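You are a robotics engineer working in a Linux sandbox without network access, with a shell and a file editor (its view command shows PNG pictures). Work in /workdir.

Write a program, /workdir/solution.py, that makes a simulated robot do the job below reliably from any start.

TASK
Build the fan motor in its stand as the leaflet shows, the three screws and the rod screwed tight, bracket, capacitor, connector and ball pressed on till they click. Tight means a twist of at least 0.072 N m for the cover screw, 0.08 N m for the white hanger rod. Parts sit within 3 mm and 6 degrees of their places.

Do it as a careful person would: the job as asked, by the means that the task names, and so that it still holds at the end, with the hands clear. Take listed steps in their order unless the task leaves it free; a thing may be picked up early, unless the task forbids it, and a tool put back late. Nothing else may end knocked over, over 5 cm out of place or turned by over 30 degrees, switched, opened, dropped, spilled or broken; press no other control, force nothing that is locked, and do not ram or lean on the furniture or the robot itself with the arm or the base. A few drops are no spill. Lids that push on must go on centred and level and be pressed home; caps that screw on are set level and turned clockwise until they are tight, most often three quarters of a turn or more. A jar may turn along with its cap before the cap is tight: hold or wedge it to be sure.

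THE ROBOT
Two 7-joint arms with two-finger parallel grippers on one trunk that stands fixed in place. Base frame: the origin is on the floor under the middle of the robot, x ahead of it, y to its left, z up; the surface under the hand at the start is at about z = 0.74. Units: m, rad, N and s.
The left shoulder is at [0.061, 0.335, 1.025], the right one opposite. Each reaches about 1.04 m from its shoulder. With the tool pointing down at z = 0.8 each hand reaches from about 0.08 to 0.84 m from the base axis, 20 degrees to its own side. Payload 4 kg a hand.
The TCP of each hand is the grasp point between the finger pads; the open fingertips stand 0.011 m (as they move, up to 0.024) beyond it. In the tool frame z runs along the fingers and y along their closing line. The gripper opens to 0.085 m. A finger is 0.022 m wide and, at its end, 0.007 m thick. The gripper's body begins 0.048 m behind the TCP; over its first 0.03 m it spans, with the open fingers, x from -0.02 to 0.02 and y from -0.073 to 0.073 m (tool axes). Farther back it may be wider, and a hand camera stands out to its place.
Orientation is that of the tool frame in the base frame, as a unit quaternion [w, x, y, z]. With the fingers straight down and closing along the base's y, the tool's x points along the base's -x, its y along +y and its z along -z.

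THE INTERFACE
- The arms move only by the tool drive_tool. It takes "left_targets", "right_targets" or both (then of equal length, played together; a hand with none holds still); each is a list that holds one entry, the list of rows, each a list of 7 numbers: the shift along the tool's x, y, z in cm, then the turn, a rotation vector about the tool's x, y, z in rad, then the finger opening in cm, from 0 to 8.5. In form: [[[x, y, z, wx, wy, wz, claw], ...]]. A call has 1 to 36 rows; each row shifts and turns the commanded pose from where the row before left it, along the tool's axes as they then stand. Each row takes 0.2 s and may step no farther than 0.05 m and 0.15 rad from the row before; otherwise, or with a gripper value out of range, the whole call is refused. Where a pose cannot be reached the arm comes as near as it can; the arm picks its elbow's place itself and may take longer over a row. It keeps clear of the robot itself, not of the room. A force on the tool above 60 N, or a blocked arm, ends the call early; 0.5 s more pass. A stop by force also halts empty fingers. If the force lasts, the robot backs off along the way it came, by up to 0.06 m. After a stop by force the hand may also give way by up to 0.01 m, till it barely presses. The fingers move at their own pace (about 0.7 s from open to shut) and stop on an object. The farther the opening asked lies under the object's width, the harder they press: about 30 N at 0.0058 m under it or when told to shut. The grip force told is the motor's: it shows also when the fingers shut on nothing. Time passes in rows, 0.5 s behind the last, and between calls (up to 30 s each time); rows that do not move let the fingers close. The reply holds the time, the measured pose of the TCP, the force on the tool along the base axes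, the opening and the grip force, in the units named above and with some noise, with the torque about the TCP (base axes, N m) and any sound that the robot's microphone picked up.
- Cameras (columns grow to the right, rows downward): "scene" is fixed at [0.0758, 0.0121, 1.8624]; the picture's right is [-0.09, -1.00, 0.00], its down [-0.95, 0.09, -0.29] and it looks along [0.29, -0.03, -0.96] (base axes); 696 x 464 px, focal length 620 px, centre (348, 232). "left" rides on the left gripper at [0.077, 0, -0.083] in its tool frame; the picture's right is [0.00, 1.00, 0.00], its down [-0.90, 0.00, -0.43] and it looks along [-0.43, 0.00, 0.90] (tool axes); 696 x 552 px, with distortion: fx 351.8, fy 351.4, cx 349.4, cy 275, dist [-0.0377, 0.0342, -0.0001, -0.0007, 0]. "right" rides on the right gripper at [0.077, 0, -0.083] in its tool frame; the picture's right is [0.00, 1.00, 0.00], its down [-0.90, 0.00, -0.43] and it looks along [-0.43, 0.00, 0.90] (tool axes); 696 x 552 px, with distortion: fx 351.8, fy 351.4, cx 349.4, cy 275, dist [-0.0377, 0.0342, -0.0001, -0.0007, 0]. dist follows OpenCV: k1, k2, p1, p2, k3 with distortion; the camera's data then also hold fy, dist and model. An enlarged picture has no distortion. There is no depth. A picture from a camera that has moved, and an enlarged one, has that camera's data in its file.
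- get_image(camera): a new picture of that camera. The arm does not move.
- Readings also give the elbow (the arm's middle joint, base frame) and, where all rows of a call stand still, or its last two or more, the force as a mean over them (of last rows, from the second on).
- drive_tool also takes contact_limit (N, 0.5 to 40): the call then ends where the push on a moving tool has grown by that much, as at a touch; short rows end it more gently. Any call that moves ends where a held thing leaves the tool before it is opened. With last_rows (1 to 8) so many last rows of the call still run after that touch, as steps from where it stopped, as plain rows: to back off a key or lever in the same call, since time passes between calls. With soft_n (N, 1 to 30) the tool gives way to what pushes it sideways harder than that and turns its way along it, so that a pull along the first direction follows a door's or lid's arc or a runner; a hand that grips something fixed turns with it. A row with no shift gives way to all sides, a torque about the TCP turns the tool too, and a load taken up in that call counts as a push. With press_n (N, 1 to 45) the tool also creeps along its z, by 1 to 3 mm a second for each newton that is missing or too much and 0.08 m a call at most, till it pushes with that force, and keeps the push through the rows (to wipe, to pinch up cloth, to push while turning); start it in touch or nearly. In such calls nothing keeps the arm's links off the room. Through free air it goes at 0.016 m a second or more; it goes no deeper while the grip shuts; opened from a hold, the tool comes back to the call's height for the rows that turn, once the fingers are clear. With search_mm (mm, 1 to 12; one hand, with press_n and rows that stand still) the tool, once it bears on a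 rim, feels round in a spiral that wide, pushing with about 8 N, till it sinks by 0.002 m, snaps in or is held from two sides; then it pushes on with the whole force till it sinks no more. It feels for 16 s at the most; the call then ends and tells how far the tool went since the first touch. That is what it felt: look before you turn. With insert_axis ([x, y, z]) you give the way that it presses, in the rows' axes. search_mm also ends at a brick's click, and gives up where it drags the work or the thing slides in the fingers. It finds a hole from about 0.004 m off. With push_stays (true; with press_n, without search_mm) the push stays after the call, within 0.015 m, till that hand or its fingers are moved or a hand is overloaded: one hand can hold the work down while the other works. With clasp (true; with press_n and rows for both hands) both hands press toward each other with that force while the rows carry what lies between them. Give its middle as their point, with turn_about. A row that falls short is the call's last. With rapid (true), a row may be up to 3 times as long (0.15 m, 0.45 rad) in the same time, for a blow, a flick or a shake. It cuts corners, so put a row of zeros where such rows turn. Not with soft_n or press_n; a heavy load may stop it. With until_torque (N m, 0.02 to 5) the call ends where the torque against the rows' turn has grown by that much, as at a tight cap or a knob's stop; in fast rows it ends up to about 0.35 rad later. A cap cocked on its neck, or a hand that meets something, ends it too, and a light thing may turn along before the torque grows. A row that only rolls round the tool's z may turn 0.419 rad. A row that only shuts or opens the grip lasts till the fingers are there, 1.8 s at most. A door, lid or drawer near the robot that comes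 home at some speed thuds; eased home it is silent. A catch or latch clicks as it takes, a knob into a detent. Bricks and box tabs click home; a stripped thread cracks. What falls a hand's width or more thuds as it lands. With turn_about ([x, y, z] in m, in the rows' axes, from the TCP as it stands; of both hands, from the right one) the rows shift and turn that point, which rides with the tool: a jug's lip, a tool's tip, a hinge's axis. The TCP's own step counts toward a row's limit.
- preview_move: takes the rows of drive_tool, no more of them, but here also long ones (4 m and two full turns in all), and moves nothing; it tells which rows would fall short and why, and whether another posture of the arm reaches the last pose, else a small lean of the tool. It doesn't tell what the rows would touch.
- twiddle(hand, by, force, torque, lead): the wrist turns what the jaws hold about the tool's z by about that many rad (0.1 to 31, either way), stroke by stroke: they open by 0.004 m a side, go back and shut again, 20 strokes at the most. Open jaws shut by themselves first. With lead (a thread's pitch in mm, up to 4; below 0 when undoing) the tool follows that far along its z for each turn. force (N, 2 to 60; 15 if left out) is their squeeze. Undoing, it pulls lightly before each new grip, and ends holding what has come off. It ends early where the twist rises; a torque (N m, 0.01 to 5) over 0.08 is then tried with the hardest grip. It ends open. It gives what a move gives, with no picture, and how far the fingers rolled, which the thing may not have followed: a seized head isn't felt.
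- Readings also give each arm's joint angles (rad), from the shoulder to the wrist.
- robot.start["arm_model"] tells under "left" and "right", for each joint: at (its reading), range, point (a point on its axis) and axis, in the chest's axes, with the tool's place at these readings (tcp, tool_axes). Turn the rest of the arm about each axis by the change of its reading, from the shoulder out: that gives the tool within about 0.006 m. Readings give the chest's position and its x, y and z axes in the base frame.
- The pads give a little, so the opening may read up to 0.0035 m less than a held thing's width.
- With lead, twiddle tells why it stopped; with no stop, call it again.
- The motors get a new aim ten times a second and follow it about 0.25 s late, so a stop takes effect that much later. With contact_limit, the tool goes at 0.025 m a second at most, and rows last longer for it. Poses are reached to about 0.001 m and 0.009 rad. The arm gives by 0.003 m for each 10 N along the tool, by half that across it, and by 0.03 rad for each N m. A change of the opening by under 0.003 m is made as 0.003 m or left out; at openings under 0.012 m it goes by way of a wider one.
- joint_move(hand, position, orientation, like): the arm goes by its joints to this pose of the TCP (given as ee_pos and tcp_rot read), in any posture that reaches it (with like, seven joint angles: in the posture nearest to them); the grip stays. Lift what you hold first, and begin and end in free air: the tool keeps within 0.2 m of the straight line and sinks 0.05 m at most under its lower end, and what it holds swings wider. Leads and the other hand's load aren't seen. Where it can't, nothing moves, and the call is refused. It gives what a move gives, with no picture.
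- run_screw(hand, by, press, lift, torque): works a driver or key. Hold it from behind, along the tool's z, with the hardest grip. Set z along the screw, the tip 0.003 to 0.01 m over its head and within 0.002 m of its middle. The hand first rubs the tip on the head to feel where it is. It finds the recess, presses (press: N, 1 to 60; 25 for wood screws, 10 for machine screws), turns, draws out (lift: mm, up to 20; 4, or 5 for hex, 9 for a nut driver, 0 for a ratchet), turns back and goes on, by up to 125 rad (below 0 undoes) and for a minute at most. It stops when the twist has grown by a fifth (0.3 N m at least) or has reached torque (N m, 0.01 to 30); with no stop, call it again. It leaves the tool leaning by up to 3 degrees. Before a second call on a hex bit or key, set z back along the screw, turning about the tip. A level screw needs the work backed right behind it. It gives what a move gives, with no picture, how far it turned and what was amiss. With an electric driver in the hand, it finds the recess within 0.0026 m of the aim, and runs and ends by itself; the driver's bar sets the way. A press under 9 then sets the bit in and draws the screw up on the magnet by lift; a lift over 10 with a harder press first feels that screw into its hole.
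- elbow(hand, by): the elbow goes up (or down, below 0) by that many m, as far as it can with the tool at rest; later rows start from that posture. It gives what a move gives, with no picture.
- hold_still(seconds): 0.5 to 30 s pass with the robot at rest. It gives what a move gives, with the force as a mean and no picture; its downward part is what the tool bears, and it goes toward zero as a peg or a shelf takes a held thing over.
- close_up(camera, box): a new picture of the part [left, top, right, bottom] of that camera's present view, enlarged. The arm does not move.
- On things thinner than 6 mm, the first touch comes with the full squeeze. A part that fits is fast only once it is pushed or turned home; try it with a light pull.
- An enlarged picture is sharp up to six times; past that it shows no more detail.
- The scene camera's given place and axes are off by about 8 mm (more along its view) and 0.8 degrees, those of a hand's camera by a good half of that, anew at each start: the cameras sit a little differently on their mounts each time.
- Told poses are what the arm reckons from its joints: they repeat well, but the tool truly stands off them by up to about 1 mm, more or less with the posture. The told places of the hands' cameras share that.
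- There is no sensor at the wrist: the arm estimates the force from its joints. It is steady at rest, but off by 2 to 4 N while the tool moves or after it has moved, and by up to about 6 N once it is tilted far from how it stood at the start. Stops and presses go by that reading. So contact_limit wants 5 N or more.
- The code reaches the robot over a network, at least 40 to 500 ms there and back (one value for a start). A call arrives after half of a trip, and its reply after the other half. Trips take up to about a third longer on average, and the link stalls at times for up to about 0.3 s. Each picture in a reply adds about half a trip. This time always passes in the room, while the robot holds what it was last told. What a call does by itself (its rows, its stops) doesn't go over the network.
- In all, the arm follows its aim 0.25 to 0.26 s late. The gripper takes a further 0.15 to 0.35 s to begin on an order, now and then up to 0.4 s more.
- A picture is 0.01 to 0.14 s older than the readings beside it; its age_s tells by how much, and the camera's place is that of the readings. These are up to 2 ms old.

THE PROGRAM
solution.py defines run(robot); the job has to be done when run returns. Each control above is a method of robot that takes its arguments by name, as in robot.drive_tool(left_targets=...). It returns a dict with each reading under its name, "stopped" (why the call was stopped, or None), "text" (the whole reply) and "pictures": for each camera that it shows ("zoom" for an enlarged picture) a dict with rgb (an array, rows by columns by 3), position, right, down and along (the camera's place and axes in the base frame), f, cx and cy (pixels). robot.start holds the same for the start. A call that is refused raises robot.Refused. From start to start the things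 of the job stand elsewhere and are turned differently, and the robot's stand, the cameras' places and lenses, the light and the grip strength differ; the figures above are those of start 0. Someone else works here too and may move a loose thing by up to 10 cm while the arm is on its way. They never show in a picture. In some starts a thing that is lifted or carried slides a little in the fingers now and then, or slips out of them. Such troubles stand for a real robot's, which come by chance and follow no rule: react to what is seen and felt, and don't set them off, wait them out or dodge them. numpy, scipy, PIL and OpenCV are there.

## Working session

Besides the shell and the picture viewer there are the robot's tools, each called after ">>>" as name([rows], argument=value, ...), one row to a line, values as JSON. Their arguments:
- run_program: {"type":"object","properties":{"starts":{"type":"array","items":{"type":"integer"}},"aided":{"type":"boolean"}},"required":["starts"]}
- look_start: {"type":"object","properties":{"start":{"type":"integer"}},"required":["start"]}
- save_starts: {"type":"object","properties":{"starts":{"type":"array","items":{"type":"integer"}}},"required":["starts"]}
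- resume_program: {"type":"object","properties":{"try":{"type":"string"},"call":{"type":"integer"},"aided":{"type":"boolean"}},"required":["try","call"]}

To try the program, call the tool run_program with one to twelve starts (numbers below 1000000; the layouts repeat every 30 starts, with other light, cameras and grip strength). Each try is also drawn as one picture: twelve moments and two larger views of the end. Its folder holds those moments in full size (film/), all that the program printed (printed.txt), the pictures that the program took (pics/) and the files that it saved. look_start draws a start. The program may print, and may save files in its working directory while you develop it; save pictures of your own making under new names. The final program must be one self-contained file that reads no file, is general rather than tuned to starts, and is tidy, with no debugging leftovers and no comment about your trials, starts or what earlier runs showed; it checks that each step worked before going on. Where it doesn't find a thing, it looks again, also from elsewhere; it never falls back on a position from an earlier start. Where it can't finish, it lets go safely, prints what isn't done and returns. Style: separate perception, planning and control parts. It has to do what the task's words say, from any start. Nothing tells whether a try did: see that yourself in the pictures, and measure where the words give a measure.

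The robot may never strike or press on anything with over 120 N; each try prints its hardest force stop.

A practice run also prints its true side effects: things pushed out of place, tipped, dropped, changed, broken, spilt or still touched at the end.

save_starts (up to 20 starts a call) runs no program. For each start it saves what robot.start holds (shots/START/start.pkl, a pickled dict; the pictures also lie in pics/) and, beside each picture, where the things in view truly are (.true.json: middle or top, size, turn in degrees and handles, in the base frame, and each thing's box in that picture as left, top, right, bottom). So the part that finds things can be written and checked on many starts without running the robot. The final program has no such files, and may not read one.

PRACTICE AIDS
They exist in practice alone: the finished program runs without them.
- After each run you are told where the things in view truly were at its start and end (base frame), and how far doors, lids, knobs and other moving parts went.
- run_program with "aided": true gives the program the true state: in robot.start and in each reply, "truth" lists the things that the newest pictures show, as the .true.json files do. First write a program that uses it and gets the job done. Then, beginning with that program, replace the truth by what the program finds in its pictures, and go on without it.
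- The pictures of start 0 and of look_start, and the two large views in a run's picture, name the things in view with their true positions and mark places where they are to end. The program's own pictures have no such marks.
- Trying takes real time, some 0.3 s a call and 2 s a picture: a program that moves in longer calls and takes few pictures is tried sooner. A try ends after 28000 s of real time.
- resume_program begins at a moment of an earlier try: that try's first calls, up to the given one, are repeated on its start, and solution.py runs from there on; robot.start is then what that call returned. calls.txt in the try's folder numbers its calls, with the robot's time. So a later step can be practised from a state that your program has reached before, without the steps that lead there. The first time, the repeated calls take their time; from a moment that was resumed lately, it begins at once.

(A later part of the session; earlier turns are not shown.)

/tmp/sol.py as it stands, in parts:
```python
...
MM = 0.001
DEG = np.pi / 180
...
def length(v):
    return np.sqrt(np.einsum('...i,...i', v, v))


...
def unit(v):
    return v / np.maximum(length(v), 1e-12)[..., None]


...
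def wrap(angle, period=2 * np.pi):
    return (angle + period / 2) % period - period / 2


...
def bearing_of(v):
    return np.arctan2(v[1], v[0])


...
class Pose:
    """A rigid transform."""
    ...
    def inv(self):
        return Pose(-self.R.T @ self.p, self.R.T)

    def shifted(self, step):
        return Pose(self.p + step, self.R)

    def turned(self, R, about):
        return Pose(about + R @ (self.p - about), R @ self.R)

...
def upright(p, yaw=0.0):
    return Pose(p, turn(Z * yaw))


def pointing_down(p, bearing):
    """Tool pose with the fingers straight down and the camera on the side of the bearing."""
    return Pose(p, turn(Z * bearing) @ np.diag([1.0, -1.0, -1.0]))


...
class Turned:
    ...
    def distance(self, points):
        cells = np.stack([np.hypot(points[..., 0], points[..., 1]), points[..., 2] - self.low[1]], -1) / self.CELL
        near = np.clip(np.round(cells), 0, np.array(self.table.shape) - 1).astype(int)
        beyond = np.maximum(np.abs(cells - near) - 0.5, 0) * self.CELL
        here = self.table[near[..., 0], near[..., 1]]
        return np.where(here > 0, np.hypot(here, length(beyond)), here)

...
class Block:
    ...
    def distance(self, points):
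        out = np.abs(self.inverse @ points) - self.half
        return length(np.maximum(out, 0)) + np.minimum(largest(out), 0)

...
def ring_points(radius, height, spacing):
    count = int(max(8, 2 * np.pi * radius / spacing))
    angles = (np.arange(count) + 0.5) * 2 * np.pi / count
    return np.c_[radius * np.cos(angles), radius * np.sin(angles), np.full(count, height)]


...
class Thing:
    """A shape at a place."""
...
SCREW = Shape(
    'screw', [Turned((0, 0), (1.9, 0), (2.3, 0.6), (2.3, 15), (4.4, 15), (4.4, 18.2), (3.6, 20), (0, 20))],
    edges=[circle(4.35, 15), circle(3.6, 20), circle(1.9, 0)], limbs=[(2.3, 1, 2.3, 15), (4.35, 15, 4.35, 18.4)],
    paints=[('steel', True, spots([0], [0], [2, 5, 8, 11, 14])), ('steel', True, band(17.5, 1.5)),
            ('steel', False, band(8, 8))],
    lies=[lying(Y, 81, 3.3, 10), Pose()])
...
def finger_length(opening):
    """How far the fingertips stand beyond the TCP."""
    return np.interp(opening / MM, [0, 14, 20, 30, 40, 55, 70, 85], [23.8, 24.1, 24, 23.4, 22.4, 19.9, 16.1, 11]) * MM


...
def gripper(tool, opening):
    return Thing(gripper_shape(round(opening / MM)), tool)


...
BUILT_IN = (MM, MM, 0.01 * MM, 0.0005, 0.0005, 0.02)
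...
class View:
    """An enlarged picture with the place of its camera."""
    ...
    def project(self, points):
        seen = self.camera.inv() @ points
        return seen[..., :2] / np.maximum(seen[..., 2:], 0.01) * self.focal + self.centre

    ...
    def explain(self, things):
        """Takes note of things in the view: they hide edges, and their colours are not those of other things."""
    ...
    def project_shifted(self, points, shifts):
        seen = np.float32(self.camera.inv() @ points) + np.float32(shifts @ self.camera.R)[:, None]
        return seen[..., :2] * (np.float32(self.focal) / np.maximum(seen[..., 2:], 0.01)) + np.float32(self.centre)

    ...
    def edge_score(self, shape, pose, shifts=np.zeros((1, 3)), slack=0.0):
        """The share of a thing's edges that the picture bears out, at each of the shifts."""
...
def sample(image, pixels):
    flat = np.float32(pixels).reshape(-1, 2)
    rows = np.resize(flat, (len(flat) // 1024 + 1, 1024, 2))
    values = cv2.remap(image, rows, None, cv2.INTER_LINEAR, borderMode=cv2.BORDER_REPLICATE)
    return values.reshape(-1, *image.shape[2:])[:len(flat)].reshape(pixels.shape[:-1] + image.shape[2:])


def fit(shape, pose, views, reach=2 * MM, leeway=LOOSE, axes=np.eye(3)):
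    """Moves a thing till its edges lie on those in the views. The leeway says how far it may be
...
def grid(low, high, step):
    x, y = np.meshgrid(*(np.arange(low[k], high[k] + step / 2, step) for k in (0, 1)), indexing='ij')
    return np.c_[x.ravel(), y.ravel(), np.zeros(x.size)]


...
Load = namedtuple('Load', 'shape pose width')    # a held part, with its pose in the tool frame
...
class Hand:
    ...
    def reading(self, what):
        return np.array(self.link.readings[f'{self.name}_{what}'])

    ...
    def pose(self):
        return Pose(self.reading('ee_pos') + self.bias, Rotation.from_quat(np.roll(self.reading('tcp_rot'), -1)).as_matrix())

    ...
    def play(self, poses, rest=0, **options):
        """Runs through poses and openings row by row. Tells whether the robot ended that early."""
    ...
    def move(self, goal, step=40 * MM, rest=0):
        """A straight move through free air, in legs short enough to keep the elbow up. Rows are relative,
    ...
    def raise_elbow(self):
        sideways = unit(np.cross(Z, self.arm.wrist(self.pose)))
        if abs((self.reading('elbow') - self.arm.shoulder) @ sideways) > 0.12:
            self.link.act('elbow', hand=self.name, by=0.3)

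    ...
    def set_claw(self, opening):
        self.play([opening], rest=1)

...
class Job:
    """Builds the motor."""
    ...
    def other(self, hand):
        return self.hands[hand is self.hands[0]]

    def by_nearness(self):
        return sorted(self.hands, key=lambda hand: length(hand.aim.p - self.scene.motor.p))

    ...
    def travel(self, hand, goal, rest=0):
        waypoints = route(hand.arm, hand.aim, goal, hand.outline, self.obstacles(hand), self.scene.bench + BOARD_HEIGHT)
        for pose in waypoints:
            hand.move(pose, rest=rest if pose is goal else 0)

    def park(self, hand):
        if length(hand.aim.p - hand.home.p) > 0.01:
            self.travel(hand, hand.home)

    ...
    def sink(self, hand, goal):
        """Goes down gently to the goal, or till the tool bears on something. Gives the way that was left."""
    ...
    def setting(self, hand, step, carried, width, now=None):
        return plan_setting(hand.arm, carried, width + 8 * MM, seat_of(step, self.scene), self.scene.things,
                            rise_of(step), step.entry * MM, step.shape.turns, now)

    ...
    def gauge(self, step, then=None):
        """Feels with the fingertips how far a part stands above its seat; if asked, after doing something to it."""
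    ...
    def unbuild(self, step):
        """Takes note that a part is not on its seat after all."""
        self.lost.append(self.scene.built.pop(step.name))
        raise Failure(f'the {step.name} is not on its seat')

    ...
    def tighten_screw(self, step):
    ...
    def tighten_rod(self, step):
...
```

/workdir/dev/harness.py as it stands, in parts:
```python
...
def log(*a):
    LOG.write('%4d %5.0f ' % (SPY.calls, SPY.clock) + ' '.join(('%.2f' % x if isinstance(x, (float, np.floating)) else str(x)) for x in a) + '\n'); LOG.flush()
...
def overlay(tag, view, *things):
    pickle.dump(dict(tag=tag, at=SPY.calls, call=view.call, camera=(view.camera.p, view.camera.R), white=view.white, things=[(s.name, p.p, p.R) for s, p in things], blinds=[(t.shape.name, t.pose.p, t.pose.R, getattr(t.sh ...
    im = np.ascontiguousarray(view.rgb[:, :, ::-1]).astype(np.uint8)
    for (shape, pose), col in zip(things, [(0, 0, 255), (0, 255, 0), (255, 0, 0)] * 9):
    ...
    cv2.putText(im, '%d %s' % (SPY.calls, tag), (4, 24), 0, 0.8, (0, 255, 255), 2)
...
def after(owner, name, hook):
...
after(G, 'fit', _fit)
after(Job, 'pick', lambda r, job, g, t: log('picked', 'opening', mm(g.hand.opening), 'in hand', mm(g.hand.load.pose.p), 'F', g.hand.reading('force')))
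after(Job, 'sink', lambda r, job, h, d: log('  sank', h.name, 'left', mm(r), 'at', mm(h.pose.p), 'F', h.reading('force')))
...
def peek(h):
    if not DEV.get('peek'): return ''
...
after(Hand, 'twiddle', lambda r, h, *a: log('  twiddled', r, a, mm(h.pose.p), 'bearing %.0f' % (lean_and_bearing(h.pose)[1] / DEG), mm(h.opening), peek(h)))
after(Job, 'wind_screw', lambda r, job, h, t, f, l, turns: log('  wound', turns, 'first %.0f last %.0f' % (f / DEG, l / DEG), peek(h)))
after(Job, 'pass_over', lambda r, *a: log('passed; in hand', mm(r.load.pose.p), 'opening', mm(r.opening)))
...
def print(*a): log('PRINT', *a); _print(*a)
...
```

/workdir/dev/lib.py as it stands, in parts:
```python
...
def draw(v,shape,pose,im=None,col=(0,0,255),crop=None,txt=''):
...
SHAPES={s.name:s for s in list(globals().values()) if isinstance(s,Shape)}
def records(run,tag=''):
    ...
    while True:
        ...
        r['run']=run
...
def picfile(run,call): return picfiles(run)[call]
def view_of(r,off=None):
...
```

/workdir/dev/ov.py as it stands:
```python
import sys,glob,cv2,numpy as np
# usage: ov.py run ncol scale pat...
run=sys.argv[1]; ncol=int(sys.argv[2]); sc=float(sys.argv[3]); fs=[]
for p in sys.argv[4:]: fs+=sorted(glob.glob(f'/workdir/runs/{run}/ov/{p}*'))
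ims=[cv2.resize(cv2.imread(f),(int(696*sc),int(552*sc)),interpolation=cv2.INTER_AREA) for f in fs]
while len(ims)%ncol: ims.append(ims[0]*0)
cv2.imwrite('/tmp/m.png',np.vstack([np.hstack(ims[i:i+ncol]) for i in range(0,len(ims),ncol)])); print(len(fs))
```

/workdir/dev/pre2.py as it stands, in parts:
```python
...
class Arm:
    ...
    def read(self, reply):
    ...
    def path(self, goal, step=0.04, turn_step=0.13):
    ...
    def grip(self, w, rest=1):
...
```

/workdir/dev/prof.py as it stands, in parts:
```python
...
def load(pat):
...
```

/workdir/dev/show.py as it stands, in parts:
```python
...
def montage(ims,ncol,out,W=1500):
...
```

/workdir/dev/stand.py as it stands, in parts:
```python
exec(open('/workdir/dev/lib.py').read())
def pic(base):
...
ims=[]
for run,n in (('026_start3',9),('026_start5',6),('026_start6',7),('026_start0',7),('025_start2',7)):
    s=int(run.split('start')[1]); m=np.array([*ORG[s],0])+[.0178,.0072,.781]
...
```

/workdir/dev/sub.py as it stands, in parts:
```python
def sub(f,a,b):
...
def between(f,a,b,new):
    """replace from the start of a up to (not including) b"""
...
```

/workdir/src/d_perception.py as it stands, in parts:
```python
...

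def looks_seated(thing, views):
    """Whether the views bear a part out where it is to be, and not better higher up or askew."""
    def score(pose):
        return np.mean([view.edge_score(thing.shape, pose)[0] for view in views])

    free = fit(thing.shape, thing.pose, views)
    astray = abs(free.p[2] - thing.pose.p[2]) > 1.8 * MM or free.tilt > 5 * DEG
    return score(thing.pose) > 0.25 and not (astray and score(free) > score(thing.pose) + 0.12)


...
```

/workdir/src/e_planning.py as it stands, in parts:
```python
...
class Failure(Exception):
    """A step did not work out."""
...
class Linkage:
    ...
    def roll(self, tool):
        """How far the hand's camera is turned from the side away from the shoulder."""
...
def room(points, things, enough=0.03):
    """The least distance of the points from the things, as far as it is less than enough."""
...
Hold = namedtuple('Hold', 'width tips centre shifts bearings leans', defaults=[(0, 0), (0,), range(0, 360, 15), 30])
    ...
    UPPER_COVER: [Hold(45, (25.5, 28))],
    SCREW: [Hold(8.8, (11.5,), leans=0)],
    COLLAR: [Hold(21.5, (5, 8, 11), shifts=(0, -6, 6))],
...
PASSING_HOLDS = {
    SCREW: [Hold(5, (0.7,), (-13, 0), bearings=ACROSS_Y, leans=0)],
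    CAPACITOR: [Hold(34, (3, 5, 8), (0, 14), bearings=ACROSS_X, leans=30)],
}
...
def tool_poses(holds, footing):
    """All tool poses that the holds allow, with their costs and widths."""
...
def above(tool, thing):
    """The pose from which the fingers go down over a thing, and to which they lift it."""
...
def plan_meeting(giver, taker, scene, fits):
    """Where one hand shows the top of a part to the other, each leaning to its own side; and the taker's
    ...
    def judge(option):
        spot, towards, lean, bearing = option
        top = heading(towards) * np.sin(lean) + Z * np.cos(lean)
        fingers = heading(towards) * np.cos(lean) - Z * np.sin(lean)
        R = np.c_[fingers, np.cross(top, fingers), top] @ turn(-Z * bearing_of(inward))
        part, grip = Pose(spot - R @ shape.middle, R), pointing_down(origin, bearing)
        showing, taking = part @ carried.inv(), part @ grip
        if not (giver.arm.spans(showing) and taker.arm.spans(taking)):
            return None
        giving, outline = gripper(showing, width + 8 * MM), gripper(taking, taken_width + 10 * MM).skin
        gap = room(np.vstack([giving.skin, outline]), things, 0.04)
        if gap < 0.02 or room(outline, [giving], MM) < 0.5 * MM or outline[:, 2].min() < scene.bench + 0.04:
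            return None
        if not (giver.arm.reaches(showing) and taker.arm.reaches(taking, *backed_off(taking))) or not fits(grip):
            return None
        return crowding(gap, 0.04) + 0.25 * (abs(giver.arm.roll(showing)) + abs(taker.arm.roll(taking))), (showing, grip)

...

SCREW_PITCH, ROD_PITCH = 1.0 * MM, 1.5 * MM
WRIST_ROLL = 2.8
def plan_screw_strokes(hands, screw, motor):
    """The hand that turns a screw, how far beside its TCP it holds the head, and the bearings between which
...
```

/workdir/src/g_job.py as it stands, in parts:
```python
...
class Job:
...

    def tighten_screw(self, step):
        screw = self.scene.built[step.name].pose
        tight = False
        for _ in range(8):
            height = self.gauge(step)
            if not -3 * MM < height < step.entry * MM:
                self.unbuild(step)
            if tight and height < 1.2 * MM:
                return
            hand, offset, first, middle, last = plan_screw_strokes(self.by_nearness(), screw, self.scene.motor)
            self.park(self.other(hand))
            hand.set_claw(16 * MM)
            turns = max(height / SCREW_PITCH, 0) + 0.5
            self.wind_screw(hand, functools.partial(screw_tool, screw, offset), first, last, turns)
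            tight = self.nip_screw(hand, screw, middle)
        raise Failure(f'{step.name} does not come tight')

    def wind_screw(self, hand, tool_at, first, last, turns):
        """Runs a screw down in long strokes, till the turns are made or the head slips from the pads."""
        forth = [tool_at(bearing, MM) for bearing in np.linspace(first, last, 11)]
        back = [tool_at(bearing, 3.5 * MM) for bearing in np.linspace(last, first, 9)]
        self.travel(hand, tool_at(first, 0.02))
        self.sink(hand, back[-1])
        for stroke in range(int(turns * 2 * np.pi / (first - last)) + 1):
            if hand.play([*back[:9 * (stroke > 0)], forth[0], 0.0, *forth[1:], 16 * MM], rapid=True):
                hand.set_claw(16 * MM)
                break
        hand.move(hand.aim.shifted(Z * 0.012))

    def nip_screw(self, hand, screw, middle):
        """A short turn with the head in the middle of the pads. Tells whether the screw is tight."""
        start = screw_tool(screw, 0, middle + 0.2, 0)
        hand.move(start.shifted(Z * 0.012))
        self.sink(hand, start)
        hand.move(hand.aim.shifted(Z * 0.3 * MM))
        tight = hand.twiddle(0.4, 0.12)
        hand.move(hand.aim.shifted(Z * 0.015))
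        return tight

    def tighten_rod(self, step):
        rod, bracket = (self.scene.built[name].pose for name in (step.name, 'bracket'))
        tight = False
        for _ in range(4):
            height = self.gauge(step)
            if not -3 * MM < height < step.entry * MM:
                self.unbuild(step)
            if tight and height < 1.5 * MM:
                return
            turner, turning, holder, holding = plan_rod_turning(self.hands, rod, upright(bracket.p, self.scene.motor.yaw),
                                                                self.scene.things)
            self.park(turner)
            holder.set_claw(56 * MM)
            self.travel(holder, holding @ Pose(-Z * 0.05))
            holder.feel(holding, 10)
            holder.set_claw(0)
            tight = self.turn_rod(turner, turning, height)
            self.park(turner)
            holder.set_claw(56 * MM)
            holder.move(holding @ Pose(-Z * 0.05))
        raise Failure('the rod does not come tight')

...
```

>>> resume_program(try="026_start0", call=258, aided=true)

```text
start 0: the program ran to its end; ended at 1648 s after 533 calls; force stops 0; side effects: none; picture: runs/028_start0/film.png
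truly, at the start (base frame, m): ball bearing middle [0.338, 0.163, 0.753], turned -90.0 degrees; rotor ring middle [0.403, 0.383, 0.755], turned -90.0 degrees; wound stator middle [0.634, 0.405, 0.792], turned 64.0 degrees; brass spacer middle [0.338, 0.298, 0.753], turned -90.0 degrees; ball bearing middle [0.338, 0.233, 0.753], turned -90.0 degrees; upper motor cover middle [0.517, 0.218, 0.766], turned -90.0 degrees; black collar middle [0.339, -0.338, 0.757], turned 119.0 degrees; white bell cover middle [0.563, -0.178, 0.783], turned -90.0 degrees; cover screw middle [0.401, -0.124, 0.752], turned 44.0 degrees; cover screw middle [0.338, -0.183, 0.758], turned -90.0 degrees; cover screw middle [0.324, -0.245, 0.752], turned 39.0 degrees; clip bracket middle [0.463, -0.168, 0.755], turned -90.0 degrees; black box capacitor middle [0.463, -0.248, 0.761], turned -90.0 degrees; blue connector middle [0.514, -0.264, 0.757], turned -25.0 degrees; white hanger rod middle [0.578, -0.283, 0.807], turned -90.0 degrees; black hanger ball middle [0.596, -0.419, 0.759], turned -119.0 degrees
truly, at the end (base frame, m): wound stator middle [0.467, 0.008, 0.812], turned 2.0 degrees; ball bearing middle [0.467, 0.007, 0.808], turned -113.0 degrees; upper motor cover middle [0.476, 0.008, 0.799], turned -91.0 degrees; black collar middle [0.339, -0.338, 0.757], turned 119.0 degrees; white bell cover middle [0.563, -0.178, 0.783], turned -90.0 degrees; cover screw middle [0.429, 0.075, 0.786], turned -73.0 degrees; cover screw middle [0.546, 0.007, 0.786], turned -27.0 degrees; cover screw middle [0.324, -0.246, 0.751], turned -18.0 degrees; clip bracket middle [0.463, -0.168, 0.755], turned -90.0 degrees; black box capacitor middle [0.463, -0.248, 0.761], turned -90.0 degrees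; blue connector middle [0.514, -0.264, 0.757], turned -25.0 degrees; white hanger rod middle [0.578, -0.283, 0.807], turned -90.0 degrees; black hanger ball middle [0.596, -0.419, 0.759], turned -119.0 degrees; lower motor cover middle [0.477, 0.007, 0.766], turned -90.0 degrees; motor stand middle [0.468, 0.007, 0.759], turned -90.0 degrees; motor parts board middle [0.463, 0.298, 0.75], turned -90.0 degrees
screw 1: screw 1 does not come tight
screw 2: the right hand was stopped: stopped in row 4 (right hand): the held thing left the tool; the commanded pose is now the measured one
```

```bash
cd /workdir; sed 's/  */ /g; s/the twist at the wrist rose to the torque asked for/ROSE/g; s/; the commanded pose is now the measured one//' runs/028_start0/log.txt | grep -v "examined\|hover\|remeasured\|sank" | cut -c1-170 | awk 'NR<=64 || NR>150' | head -150
```

```text
 258 505 resumed (np.float64(0.6999999999999789), '/workdir/runs/027_start0/state_0258.pkl')
 258 505 ===== screw 1 cpu 0
 266 521 grasp work right in footing (0.0 -0.0 35.5) lean 0 tilt 0 roll 2 open 22.80
 273 534 picked opening 8.80 in hand (-0.4 0.0 35.3) F [ 0.5 0.2 -1.3]
 277 540 regard screw shift (-0.2 0.0 -0.0) turn -0.0 edge 0.38 free (-0.4 0.5) -0.5 0.39 truth d(-1.4 -1.0 -1.1) t2 y-111.0
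 280 546 over seat 3.90
 280 546 over seat 3.90
 288 560 gauged 3.60
 295 574 stroke False [([0.546, 0.007, 0.79], 71.0)]
 297 582 stroke False [([0.546, 0.007, 0.79], -109.0)]
 299 590 stroke False [([0.546, 0.007, 0.789], 71.0)]
 301 598 stroke False [([0.547, 0.007, 0.789], -108.0)]
 303 606 stroke False [([0.547, 0.007, 0.789], 72.0)]
 305 614 stroke False [([0.546, 0.007, 0.788], -106.0)]
 307 622 stroke False [([0.546, 0.007, 0.788], 75.0)]
 309 630 stroke False [([0.546, 0.008, 0.787], -106.0)]
 311 638 stroke False [([0.547, 0.007, 0.787], 74.0)]
 313 641 wound 4.10 first 89 last -91 [([0.547, 0.007, 0.787], 74.0)]
 317 654 !! twiddle ['fingers rolled: 0.401', 'strokes: 1']
 318 654 twiddled False (0.4, 0.12) (544.8 7.4 816.4) bearing -12 14.40 [([0.547, 0.007, 0.787], 51.0)]
 326 669 gauged 0.10
 333 685 stroke False [([0.547, 0.007, 0.786], -125.0)]
 335 693 stroke False [([0.547, 0.007, 0.786], 57.0)]
 337 694 wound 0.60 first 89 last -91 [([0.547, 0.007, 0.786], 57.0)]
 339 701 !! elbow ['elbow']
 342 710 !! twiddle ['fingers rolled: 0.401', 'strokes: 1']
 343 710 twiddled False (0.4, 0.12) (545.5 5.9 815.9) bearing -13 14.40 [([0.547, 0.007, 0.786], 34.0)]
 351 724 gauged -0.80
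 358 738 stroke False [([0.547, 0.007, 0.786], -11.0)]
 360 746 stroke False [([0.547, 0.007, 0.786], -12.0)]
 362 748 wound 0.50 first 89 last -91 [([0.547, 0.007, 0.786], -12.0)]
 364 755 !! elbow ['elbow']
 367 764 !! twiddle ['fingers rolled: 0.401', 'strokes: 1']
 368 764 twiddled False (0.4, 0.12) (545.5 6.2 815.8) bearing -12 14.70 [([0.547, 0.007, 0.786], -13.0)]
 376 778 gauged -1.20
 382 791 !! drive_tool ['stopped in row 8 (right hand): the held thing left the tool']
 383 791 stroke True [([0.547, 0.007, 0.786], -15.0)]
 386 795 wound 0.50 first 89 last -91 [([0.547, 0.007, 0.786], -15.0)]
 390 807 !! twiddle ['fingers rolled: 0.401', 'strokes: 1']
 391 807 twiddled False (0.4, 0.12) (545.4 6.0 816.1) bearing -13 14.70 [([0.547, 0.007, 0.786], -16.0)]
 399 821 gauged -0.90
 405 833 !! drive_tool ['stopped in row 5 (right hand): the held thing left the tool']
 406 833 stroke True [([0.547, 0.007, 0.786], -16.0)]
 409 837 wound 0.50 first 89 last -91 [([0.547, 0.007, 0.786], -16.0)]
 413 850 !! twiddle ['fingers rolled: 0.401', 'strokes: 1']
 414 850 twiddled False (0.4, 0.12) (545.0 6.4 816.1) bearing -12 14.40 [([0.546, 0.007, 0.786], -17.0)]
 422 865 gauged -0.90
 428 878 !! drive_tool ['stopped in row 5 (right hand): the held thing left the tool']
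 429 878 stroke True [([0.547, 0.007, 0.786], -18.0)]
 432 882 wound 0.50 first 89 last -91 [([0.547, 0.007, 0.786], -18.0)]
 436 894 !! twiddle ['fingers rolled: 0.401', 'strokes: 1']
 437 894 twiddled False (0.4, 0.12) (545.2 5.4 815.8) bearing -13 14.40 [([0.547, 0.007, 0.786], -19.0)]
 445 909 gauged -1.00
 451 921 !! drive_tool ['stopped in row 5 (right hand): the held thing left the tool']
 452 921 stroke True [([0.546, 0.007, 0.786], -21.0)]
 455 925 wound 0.50 first 89 last -91 [([0.546, 0.007, 0.786], -21.0)]
 459 937 !! twiddle ['fingers rolled: 0.401', 'strokes: 1']
 460 937 twiddled False (0.4, 0.12) (545.1 6.1 815.9) bearing -12 14.40 [([0.546, 0.007, 0.786], -22.0)]
 468 952 gauged -1.00
 475 966 stroke False [([0.546, 0.007, 0.786], -22.0)]
 477 974 stroke False [([0.546, 0.007, 0.786], -23.0)]
 479 976 wound 0.50 first 89 last -91 [([0.546, 0.007, 0.786], -23.0)]
 483 990 !! twiddle ['fingers rolled: 0.401', 'strokes: 1']
 484 990 twiddled False (0.4, 0.12) (544.4 6.3 816.2) bearing -12 14.40 [([0.546, 0.007, 0.786], -23.0)]
```

```bash
cd /workdir && sed 's/  */ /g; s/the twist at the wrist rose to the torque asked for/ROSE/g; s/; the commanded pose is now the measured one//' runs/028_start0/log.txt | awk '$1>484' | grep -v "examined\|hover\|remeasured\|sank" | cut -c1-170 | head -70; grep sank runs/028_start0/log.txt | sed -n 3,14p | cut -c1-100
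```

```text
 485 992 PRINT screw 1: screw 1 does not come tight
 492 1004 gauged -0.70
 499 1019 stroke False [([0.546, 0.007, 0.786], -24.0)]
 501 1027 stroke False [([0.546, 0.007, 0.786], -25.0)]
 503 1029 wound 0.50 first 89 last -91 [([0.546, 0.007, 0.786], -25.0)]
 507 1043 !! twiddle ['fingers rolled: 0.401', 'strokes: 1']
 508 1043 twiddled False (0.4, 0.12) (545.6 6.1 815.8) bearing -12 14.40 [([0.546, 0.007, 0.786], -25.0)]
 516 1057 gauged -0.80
 523 1072 stroke False [([0.546, 0.007, 0.786], -25.0)]
 525 1080 stroke False [([0.546, 0.007, 0.786], -26.0)]
 527 1082 wound 0.50 first 89 last -91 [([0.546, 0.007, 0.786], -26.0)]
 531 1103 !! twiddle ['ROSE', 'fingers rolled: 0.14', 'strokes: 2', 'stopped: ROSE']
 532 1103 twiddled True (0.4, 0.12) (545.0 6.0 816.2) bearing -14 14.40 [([0.546, 0.007, 0.786], -26.0)]
 537 1117 !! twiddle ['fingers rolled: 0.401', 'strokes: 1']
 538 1117 twiddled False (0.4, 0.12) (545.4 6.0 816.1) bearing -13 14.40 [([0.546, 0.007, 0.786], -27.0)]
 543 1130 !! twiddle ['fingers rolled: 0.401', 'strokes: 1']
 544 1130 twiddled False (0.4, 0.16) (545.1 5.7 815.7) bearing -12 14.40 [([0.546, 0.007, 0.786], -27.0)]
 549 1143 !! twiddle ['fingers rolled: 0.401', 'strokes: 1']
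 550 1143 twiddled False (0.4, 0.22) (545.0 6.0 815.8) bearing -13 14.40 [([0.546, 0.007, 0.786], -27.0)]
 555 1156 !! twiddle ['fingers rolled: 0.401', 'strokes: 1']
 556 1156 twiddled False (0.4, 0.3) (545.5 5.9 815.8) bearing -12 14.40 [([0.546, 0.007, 0.786], -27.0)]
 564 1170 gauged -1.20
 564 1170 ===== screw 2 cpu 3
 572 1182 grasp pass right in footing (-13.0 0.0 24.6) lean 0 tilt 0 roll 15 open 19.00
 579 1195 !! drive_tool ['stopped in row 4 (right hand): the held thing left the tool']
 579 1195 PRINT screw 2: the right hand was stopped: stopped in row 4 (right hand): the held thing left the tool
 582 1199 recognised 1 of 1 screw 0.44 399,-128;
 589 1210 grasp pass right in footing (-13.0 -0.0 24.6) lean 0 tilt 0 roll 23 open 19.00
 596 1224 picked opening 4.00 in hand (-4.2 0.0 22.9) F [ 0.1 0.9 -0.1]
 600 1233 regard screw shift (0.2 0.0 0.0) turn -0.3 edge 0.38 free (1.3 -2.5) -5.8 0.39 truth d(-1.5 1.6 -0.5) t45 y-144.0
 607 1245 spotted (-0.3 -1.3 -0.6) [-0.1 1.4 -1.4] [0.88, 0.74]
 616 1264 passed; in hand (-0.2 0.0 35.1) opening 8.80
 620 1271 regard screw shift (0.4 0.0 -0.0) turn 1.7 edge 0.73 free (-1.3 1.8) 2.5 0.75 truth d(-1.0 -0.1 -0.4) t2 y177.0
 623 1277 over seat 5.20
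 623 1277 over seat 5.20
 631 1291 gauged 4.00
 635 1300 !! elbow ['elbow']
 639 1308 stroke False [([0.428, 0.075, 0.79], -3.0)]
 641 1315 stroke False [([0.429, 0.075, 0.79], 178.0)]
 643 1323 stroke False [([0.428, 0.075, 0.789], -1.0)]
 645 1331 stroke False [([0.429, 0.075, 0.789], 179.0)]
 647 1338 stroke False [([0.428, 0.075, 0.788], 0.0)]
 649 1340 wound 2.50 first 389 last 209 [([0.428, 0.075, 0.788], 0.0)]
 651 1347 !! elbow ['elbow']
 654 1356 !! twiddle ['fingers rolled: 0.401', 'strokes: 1']
 655 1356 twiddled False (0.4, 0.12) (427.3 75.1 816.3) bearing -72 14.70 [([0.429, 0.075, 0.788], -23.0)]
 663 1370 gauged 1.70
 670 1384 stroke False [([0.429, 0.076, 0.788], 156.0)]
 672 1392 stroke False [([0.428, 0.075, 0.788], -27.0)]
 674 1400 stroke False [([0.429, 0.075, 0.787], 151.0)]
 676 1407 stroke False [([0.429, 0.075, 0.787], -30.0)]
 678 1415 stroke False [([0.428, 0.075, 0.786], 149.0)]
 680 1417 wound 2.20 first 389 last 209 [([0.428, 0.075, 0.786], 149.0)]
 682 1423 !! elbow ['elbow']
 685 1433 !! twiddle ['fingers rolled: 0.401', 'strokes: 1']
 686 1433 twiddled False (0.4, 0.12) (427.3 75.0 816.5) bearing -72 14.40 [([0.428, 0.075, 0.786], 127.0)]
 694 1447 gauged -0.40
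 701 1461 stroke False [([0.429, 0.075, 0.786], -52.0)]
 702 1467 !! drive_tool ['stopped in row 17 (left hand): the held thing left the tool']
 703 1467 stroke True [([0.429, 0.075, 0.786], -62.0)]
 706 1470 wound 0.50 first 389 last 209 [([0.429, 0.075, 0.786], -62.0)]
 710 1483 !! twiddle ['fingers rolled: 0.401', 'strokes: 1']
 711 1483 twiddled False (0.4, 0.12) (428.0 75.1 816.6) bearing -72 14.40 [([0.429, 0.075, 0.786], -64.0)]
 719 1497 gauged -0.80
 726 1511 stroke False [([0.429, 0.076, 0.786], -69.0)]
 727 1518 !! drive_tool ['stopped in row 16 (left hand): the held thing left the tool']
 728 1518 stroke True [([0.429, 0.076, 0.786], -69.0)]
 731 1521 wound 0.50 first 389 last 209 [([0.429, 0.076, 0.786], -69.0)]
 735 1532 !! twiddle ['fingers rolled: 0.401', 'strokes: 1']
 736 1532 twiddled False (0.4, 0.12) (428.3 75.1 816.6) bearing -72 14.70 [([0.429, 0.075, 0.786], -69.0)]
 287   559   sank right left 9.60 at (545.5 5.6 823.8) F [-0.5  1.   1.5]
 293   570   sank right left 0.00 at (545.3 11.9 818.3) F [ 0.2  0.9 -0.8]
 315   647   sank right left 0.00 at (545.8 6.2 815.8) F [0.9 0.5 0.9]
 325   668   sank right left 6.10 at (544.7 5.0 820.3) F [-1.   0.2  0.3]
 331   679   sank right left 0.00 at (546.0 12.1 818.9) F [-1.4  1.5 -1. ]
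 340   703   sank right left 0.00 at (545.7 5.7 815.7) F [ 0.   1.9 -2. ]
 350   723   sank right left 5.20 at (545.2 5.1 819.4) F [0.3 1.  0.4]
 356   734   sank right left 0.00 at (545.5 11.8 819.2) F [-0.3  1.   0.3]
 365   757   sank right left 0.00 at (545.3 5.1 815.8) F [-0.8  2.  -0.9]
 375   777   sank right left 4.80 at (544.8 5.3 819.0) F [-1.1  1.5  0.8]
 381   788   sank right left 0.00 at (545.3 11.7 818.8) F [ 0.   1.2 -1.4]
 388   799   sank right left 0.00 at (545.5 5.4 815.9) F [0.8 0.2 0. ]
```

```bash
cd /workdir && python3 - <<'E'
import sys; sys.path.insert(0,'dev')
from sub import *
sub('d','''def looks_seated(''','''def screw_head(screw, view):
    """Where a screw in the motor is, seen from above, and how the cross in its head is turned."""
    shifts = grid(-2.5 * MM * np.ones(2), 2.5 * MM * np.ones(2), 0.25 * MM)
    start = screw.shifted(shifts[view.edge_score(SCREW, screw, shifts, 0.15 * MM).argmax()])
    screw = fit(SCREW, start, [view], 0.5 * MM, BUILT_IN)
    points = np.vstack([ring_points(radius * MM, 19 * MM, 0.1 * MM) for radius in (1.3, 1.6, 1.9, 2.2)])
    light = sample(view.rgb, view.project(screw.p + points)).mean(1)
    return screw, np.angle(light @ np.exp(4j * np.arctan2(points[:, 1], points[:, 0]))) / 4


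def looks_seated(''')
E
python3 - <<'E'
exec(open('/workdir/dev/lib.py').read())
for run in ('026_start0','026_start6'):
  for r in records(run,'mate screw'):
    v,t=view_of(r); s,a=screw_head(t[0].pose,v)
    o=min([o for o in r['truth'] if 'screw' in o['name']],key=lambda o:length(np.array(o['centre'])-t[0].middle))
    print(run,r['call'],(s.p-t[0].pose.p)*1e3,round(a/DEG,1),o['yaw'],round(wrap(a/DEG-o['yaw'],90),1),v.edge_score(SCREW,s))
E
```

```text
026_start0 369 [ 0.03  0.72 -0.  ] 39.2 39.0 0.2 [0.9]
026_start0 372 [ 0.06  0.08 -0.  ] -6.7 39.0 44.3 [0.76]
026_start0 524 [-0.74 -0.67  0.  ] -12.3 -40.0 27.7 [0.7]
026_start0 527 [ 0.08 -1.35  0.  ] -19.4 -40.0 20.6 [0.64]
026_start0 719 [-0.01 -0.69  0.  ] -35.1 -35.0 -0.1 [0.92]
026_start0 722 [ 0.11 -0.14  0.  ] 11.8 -35.0 -43.2 [0.81]
026_start6 562 [ 0.   -0.01  0.  ] 11.3 -80.0 1.3 [0.91]
026_start6 565 [-0.69 -1.39 -0.  ] 32.4 -80.0 22.4 [0.7]
```

```bash
cd /workdir && python3 - <<'E'
import sys; sys.path.insert(0,'dev')
from sub import *
between('d','def screw_head(','def looks_seated(','''def screw_head(screw, view):
    """Where a screw in the motor is, seen from above."""
    shifts = grid(-2.5 * MM * np.ones(2), 2.5 * MM * np.ones(2), 0.25 * MM)
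    start = screw.shifted(shifts[view.edge_score(SCREW, screw, shifts, 0.15 * MM).argmax()])
    return fit(SCREW, start, [view], 0.5 * MM, BUILT_IN)


def head_unturned(screw, before, after):
    """Whether two views from one place show the cross in a screw's head turned alike."""
    top = screw.p + Z * 20 * MM
    disc = np.vstack([ring_points(radius * MM, 0, 0.15 * MM) for radius in np.arange(0.6, 2.5, 0.2)])
    shifts = grid(-0.8 * MM * np.ones(2), 0.8 * MM * np.ones(2), 0.08 * MM)
    old = sample(before.rgb, before.project(top + disc)).mean(-1)
    new = sample(after.rgb, after.project_shifted(top + disc, shifts)).mean(-1)
    return np.max(unit(new - new.mean(1, keepdims=True)) @ unit(old - old.mean()))


''')
E
python3 - <<'E'
exec(open('/workdir/dev/lib.py').read())
st=pickle.load(open('/workdir/runs/026_start0/state_0258.pkl','rb')); h=st['hands'][1]
def V(call):
    b=picfile('028_start0',call); p=json.load(open(b+'.json')); p['rgb']=np.array(Image.open(b+'.png').convert('RGB')); p['position']=np.array(p['position'])+h[0]
    return View(p,Pose(h[1],h[2]))
seat=Pose([.5453,.006,.7763]); ims=[]
for calls in ([(313,74),(337,57),(362,-12),(479,-23),(503,-25),(527,-26)],[(318,51),(343,34),(368,-13),(391,-16),(414,-17),(437,-19)]):
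    vs=[V(c) for c,_ in calls]; ss=[screw_head(seat,v) for v in vs]
    for v,s in zip(vs,ss): ims.append(draw(v,SCREW,s,crop=1.0))
    print([y for _,y in calls]); print(np.array([[head_unturned(s,a,b) for b in vs] for a,s in zip(vs,ss)]))
montage(ims,6,'/tmp/m.png',1500)
E
```

```text
[74, 57, -12, -23, -25, -26]
[[1.   0.79 0.42 0.66 0.26 0.32]
 [0.84 1.   0.87 0.95 0.96 0.97]
 [0.71 0.86 1.   0.94 0.93 0.92]
 [0.82 0.95 0.94 1.   0.99 0.99]
 [0.67 0.96 0.93 0.99 1.   1.  ]
 [0.69 0.97 0.92 0.99 1.   1.  ]]
[51, 34, -13, -16, -17, -19]
[[1.   0.91 0.67 0.68 0.66 0.64]
 [0.91 1.   0.68 0.68 0.69 0.66]
 [0.62 0.6  1.   0.97 0.97 0.95]
 [0.67 0.66 0.98 1.   0.99 0.98]
 [0.65 0.65 0.97 0.99 1.   0.98]
 [0.62 0.61 0.96 0.98 0.98 1.  ]]
```

View /tmp/m.png

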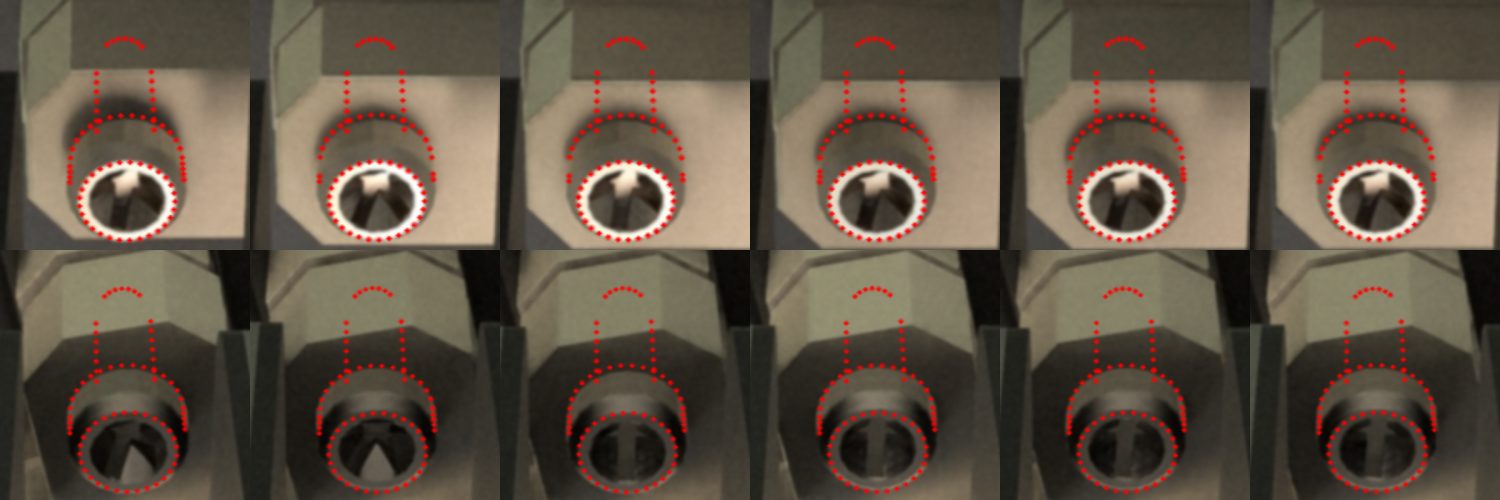

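```bash
cd /workdir && python3 - <<'E'
import sys; sys.path.insert(0,'dev')
from sub import *
sub('d','''def head_unturned(screw, before, after):
    """Whether two views from one place show the cross in a screw's head turned alike."""''','''def likeness(screw, before, after):
    """How alike two views from one place show the cross in a screw's head: near 1 if it has not turned."""''')
sub('e','SCREW_PITCH, ROD_PITCH = 1.0 * MM, 1.5 * MM','SCREW_PITCH, ROD_PITCH = 0.8 * MM, 1.5 * MM')
between('g','    def tighten_screw(self, step):','    def tighten_rod(','''    def tighten_screw(self, step):
        """Turns a screw till the pads slip round its head, which takes more twist than is asked for."""
        screw, height = self.scene.built[step.name].pose, self.gauge(step)
        if not -3 * MM < height < step.entry * MM:
            self.unbuild(step)
        hand, offset, first, middle, last = plan_screw_strokes(self.by_nearness(), screw, self.scene.motor)
        self.park(self.other(hand))
        hand.set_claw(16 * MM)
        look = functools.partial(self.look, hand, screw.p + Z * 0.02, 0.03, 0.16, 8, middle)
        for turns in [max(height + MM, 0) / SCREW_PITCH + 0.2] + [0.9] * 5:
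            self.wind_screw(hand, functools.partial(screw_tool, screw, offset), first, last, turns)
            before = look()
            before.explain([self.scene.built[step.mate]])
            screw = screw_head(screw, before)
            held = self.nip_screw(hand, functools.partial(screw_tool, screw, 0.6 * offset), middle)
            if held and likeness(screw, before, look()) > 0.9 and self.gauge(step) < 1.2 * MM:
                return
            hand.set_claw(16 * MM)
        raise Failure(f'{step.name} does not come tight')

    def wind_screw(self, hand, tool_at, first, last, turns):
        """Runs a screw down in long strokes, till the turns are made or the head slips from the pads."""
        forth = [tool_at(bearing, 0.3 * MM) for bearing in np.linspace(first, last, 11)]
        back = [tool_at(bearing, 3 * MM) for bearing in np.linspace(last, first, 9)]
        self.travel(hand, tool_at(first, 0.02))
        self.sink(hand, back[-1])
        for stroke in range(int(turns * 2 * np.pi / (first - last)) + 1):
            if hand.play([*back[:9 * (stroke > 0)], forth[0], 0.0, *forth[1:], 16 * MM], rapid=True):
                hand.set_claw(16 * MM)
                break
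            hand.raise_elbow()
        hand.move(hand.aim.shifted(Z * 0.015))

    def nip_screw(self, hand, tool_at, middle):
        """An eighth of a turn with a deep grip. Tells whether the pads kept hold of the head."""
        stroke = [tool_at(middle + angle, -0.5 * MM) for angle in np.linspace(0.4, -0.4, 9)]
        self.travel(hand, stroke[0].shifted(Z * 0.015))
        self.sink(hand, stroke[0])
        hand.play([0.0, *stroke[1:]])
        held = hand.opening > 7.8 * MM
        hand.set_claw(16 * MM)
        hand.move(hand.aim.shifted(Z * 0.015))
        return held

''')
sub('h',"after(Job, 'wind_screw'","""after(Job, 'nip_screw', lambda r, job, h, *a: log('  nipped', r, peek(h)))
def _lk(r, s, a, b): log('  likeness', float(r)); overlay('head', a, (SCREW, s)); overlay('head', b)
after(G, 'likeness', _lk)
after(Job, 'wind_screw'""")
sub('h',"'F', g.hand.reading('force')))","'grip', float(g.hand.reading('gripper_force'))))")
E
cat > dev/off.py <<'E'
# offline job from a saved state
exec(open('/workdir/dev/lib.py').read())
for f in sorted(glob.glob('/workdir/src/[f-z]_*.py')): exec(compile(open(f).read(),f,'exec'))
def load(path):
    d=pickle.load(open(path,'rb'))
    class R: start=d['start']; Refused=Exception
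    job=Job(R()); th=lambda x: Thing(SHAPES[x[0]],Pose(x[1],x[2]),x[3]); sc=job.scene
    sc.motor=Pose(*d['motor']); sc.loose=[th(x) for x in d['loose']]; sc.fixtures=[th(x) for x in d['fixtures']]; sc.built={k:th(x) for k,x in d['built'].items()}
    job.link.readings=d['readings']
    for h,x in zip(job.hands,d['hands']): h.bias=x[0]; h.camera_error=Pose(x[1],x[2]); h.white=x[3]; h.aim=Pose(x[4],x[5]); h.claw=x[6]
    return job
E
python3 - <<'E'
exec(open('/workdir/dev/off.py').read())
job=load('/workdir/runs/026_start6/state_0565.pkl'); step=job.steps[7]
L,R=job.hands
th=Thing(SCREW,upright((.4,-.3,.748))@SCREW.lies[0])
for cost,tool,w in tool_poses(PASSING_HOLDS[SCREW],th.footing):
    R.load=Load(SCREW,tool.inv()@th.pose,w); t=time.time()
    m=plan_meeting(R,L,job.scene,lambda grip: job.setting(L,step,grip.inv(),.0088)[1])
    print(R.load.pose.axis, m and (m[0].p,m[0].axis,L.arm.roll(m[0]@R.load.pose@m[1]),R.arm.roll(m[0])),time.time()-t)
    m=plan_meeting(R,L,job.scene,lambda grip: 1)
    print('  any', m and m[0].p)
E
```

```text
[ 0.99  0.   -0.16] (array([0.37, 0.13, 0.83]), array([ 0.  ,  0.59, -0.81]), np.float64(-0.20496738886453603), np.float64(0.8296709032882292)) 0.09443545341491699
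  any [0.37 0.13 0.83]
[-0.99  0.   -0.16] (array([0.37, 0.13, 0.83]), array([ 0.  ,  0.59, -0.81]), np.float64(-0.20496738886453603), np.float64(-2.311921750301564)) 0.4319489002227783
  any [0.37 0.13 0.83]
```

```bash
cd /workdir && python3 - <<'E'
exec(open('/workdir/dev/off.py').read())
th=Thing(SCREW,upright((.4,-.3,.748))@SCREW.lies[0])
for cost,tool,w in tool_poses(PASSING_HOLDS[SCREW],th.footing):
  for dx in (0,.5,1):
    carried=(tool.inv()@th.pose); carried=carried.shifted(-np.sign(carried.p[0])*X*dx*MM)
    inward=carried.inv().axis*[1,1,0]
    for b in bearing_of(inward)+np.array([-1,1])*np.pi/2:
        grip=pointing_down(Z*(11.5*MM+finger_length(.0088)),b)
        giving=gripper(carried.inv(),w+8*MM); out=gripper(grip,.0188).skin; d=giving.distance(out); k=d.argmin()
        print(carried.p*1e3,round(b/DEG),round(d[k]*1e3,2),'taker pt',grip.inv()@out[k]*1e3,'in giver',carried@out[k]*1e3)
E
```

```text
[ 3.12  0.   22.87] -90 0.79 taker pt [-11.    17.    24.02] in giver [ 11.79 -11.     4.29]
[ 3.12  0.   22.87] 90 0.79 taker pt [-11.   -17.    24.02] in giver [11.79 11.    4.29]
[ 2.62  0.   22.87] -90 0.29 taker pt [-11.    17.    24.02] in giver [ 11.29 -11.     4.29]
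[ 2.62  0.   22.87] 90 0.29 taker pt [-11.   -17.    24.02] in giver [11.29 11.    4.29]
[ 2.12  0.   22.87] -90 -0.21 taker pt [-11.    17.    24.02] in giver [ 10.79 -11.     4.29]
[ 2.12  0.   22.87] 90 -0.21 taker pt [-11.   -17.    24.02] in giver [10.79 11.    4.29]
[-3.12  0.   22.87] -90 0.79 taker pt [-11.    17.    24.02] in giver [-11.79  11.     4.29]
[-3.12  0.   22.87] 90 0.79 taker pt [-11.   -17.    24.02] in giver [-11.79 -11.     4.29]
[-2.62  0.   22.87] -90 0.29 taker pt [-11.    17.    24.02] in giver [-11.29  11.     4.29]
[-2.62  0.   22.87] 90 0.29 taker pt [-11.   -17.    24.02] in giver [-11.29 -11.     4.29]
[-2.12  0.   22.87] -90 -0.21 taker pt [-11.    17.    24.02] in giver [-10.79  11.     4.29]
[-2.12  0.   22.87] 90 -0.21 taker pt [-11.   -17.    24.02] in giver [-10.79 -11.     4.29]
```

```bash
cd /workdir && python3 - <<'E'
import sys; sys.path.insert(0,'dev')
from sub import *
sub('e','SCREW: [Hold(8.8, (11.5,), leans=0)],','SCREW: [Hold(8.8, (12.5,), leans=0)],')
sub('e','room(outline, [giving], MM) < 0.5 * MM','room(outline, [giving], MM) < 0')
E
grep "examined right screw" runs/026_start0/log.txt | cut -c1-150; python3 dev/ov.py 026_start0 3 0.7 0536 0557 0577
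```

```text
 266   521 examined right screw q 0.49 (336.2 -183.6 758.1) tilt 0.0 yaw -0.0 moved (0.2 0.6 -0.0) truth d(-1.8 -0.6 0.1) t0 y-90.0
 379   809 examined right screw q 0.34 (398.8 -124.7 751.4) tilt 81.0 yaw -136.7 moved (0.4 0.3 0.0) truth d(-1.2 -0.7 0.4) t81 y101.0
 536  1200 examined right screw q 0.29 (322.3 -247.4 751.4) tilt 81.0 yaw -137.2 moved (2.1 -1.2 0.0) truth d(-1.7 -1.4 0.4) t81 y-18.0
 557  1236 examined right screw q 0.34 (478.2 -329.7 751.4) tilt 81.0 yaw -170.9 moved (1.0 -1.1 0.4) truth d(-2.8 -0.7 0.4) t81 y-52.0
 577  1269 examined right screw q 0.33 (477.5 -329.9 751.4) tilt 81.0 yaw -179.6 moved (0.1 -0.9 0.9) truth d(-2.5 -0.9 0.4) t81 y-60.0
6
```

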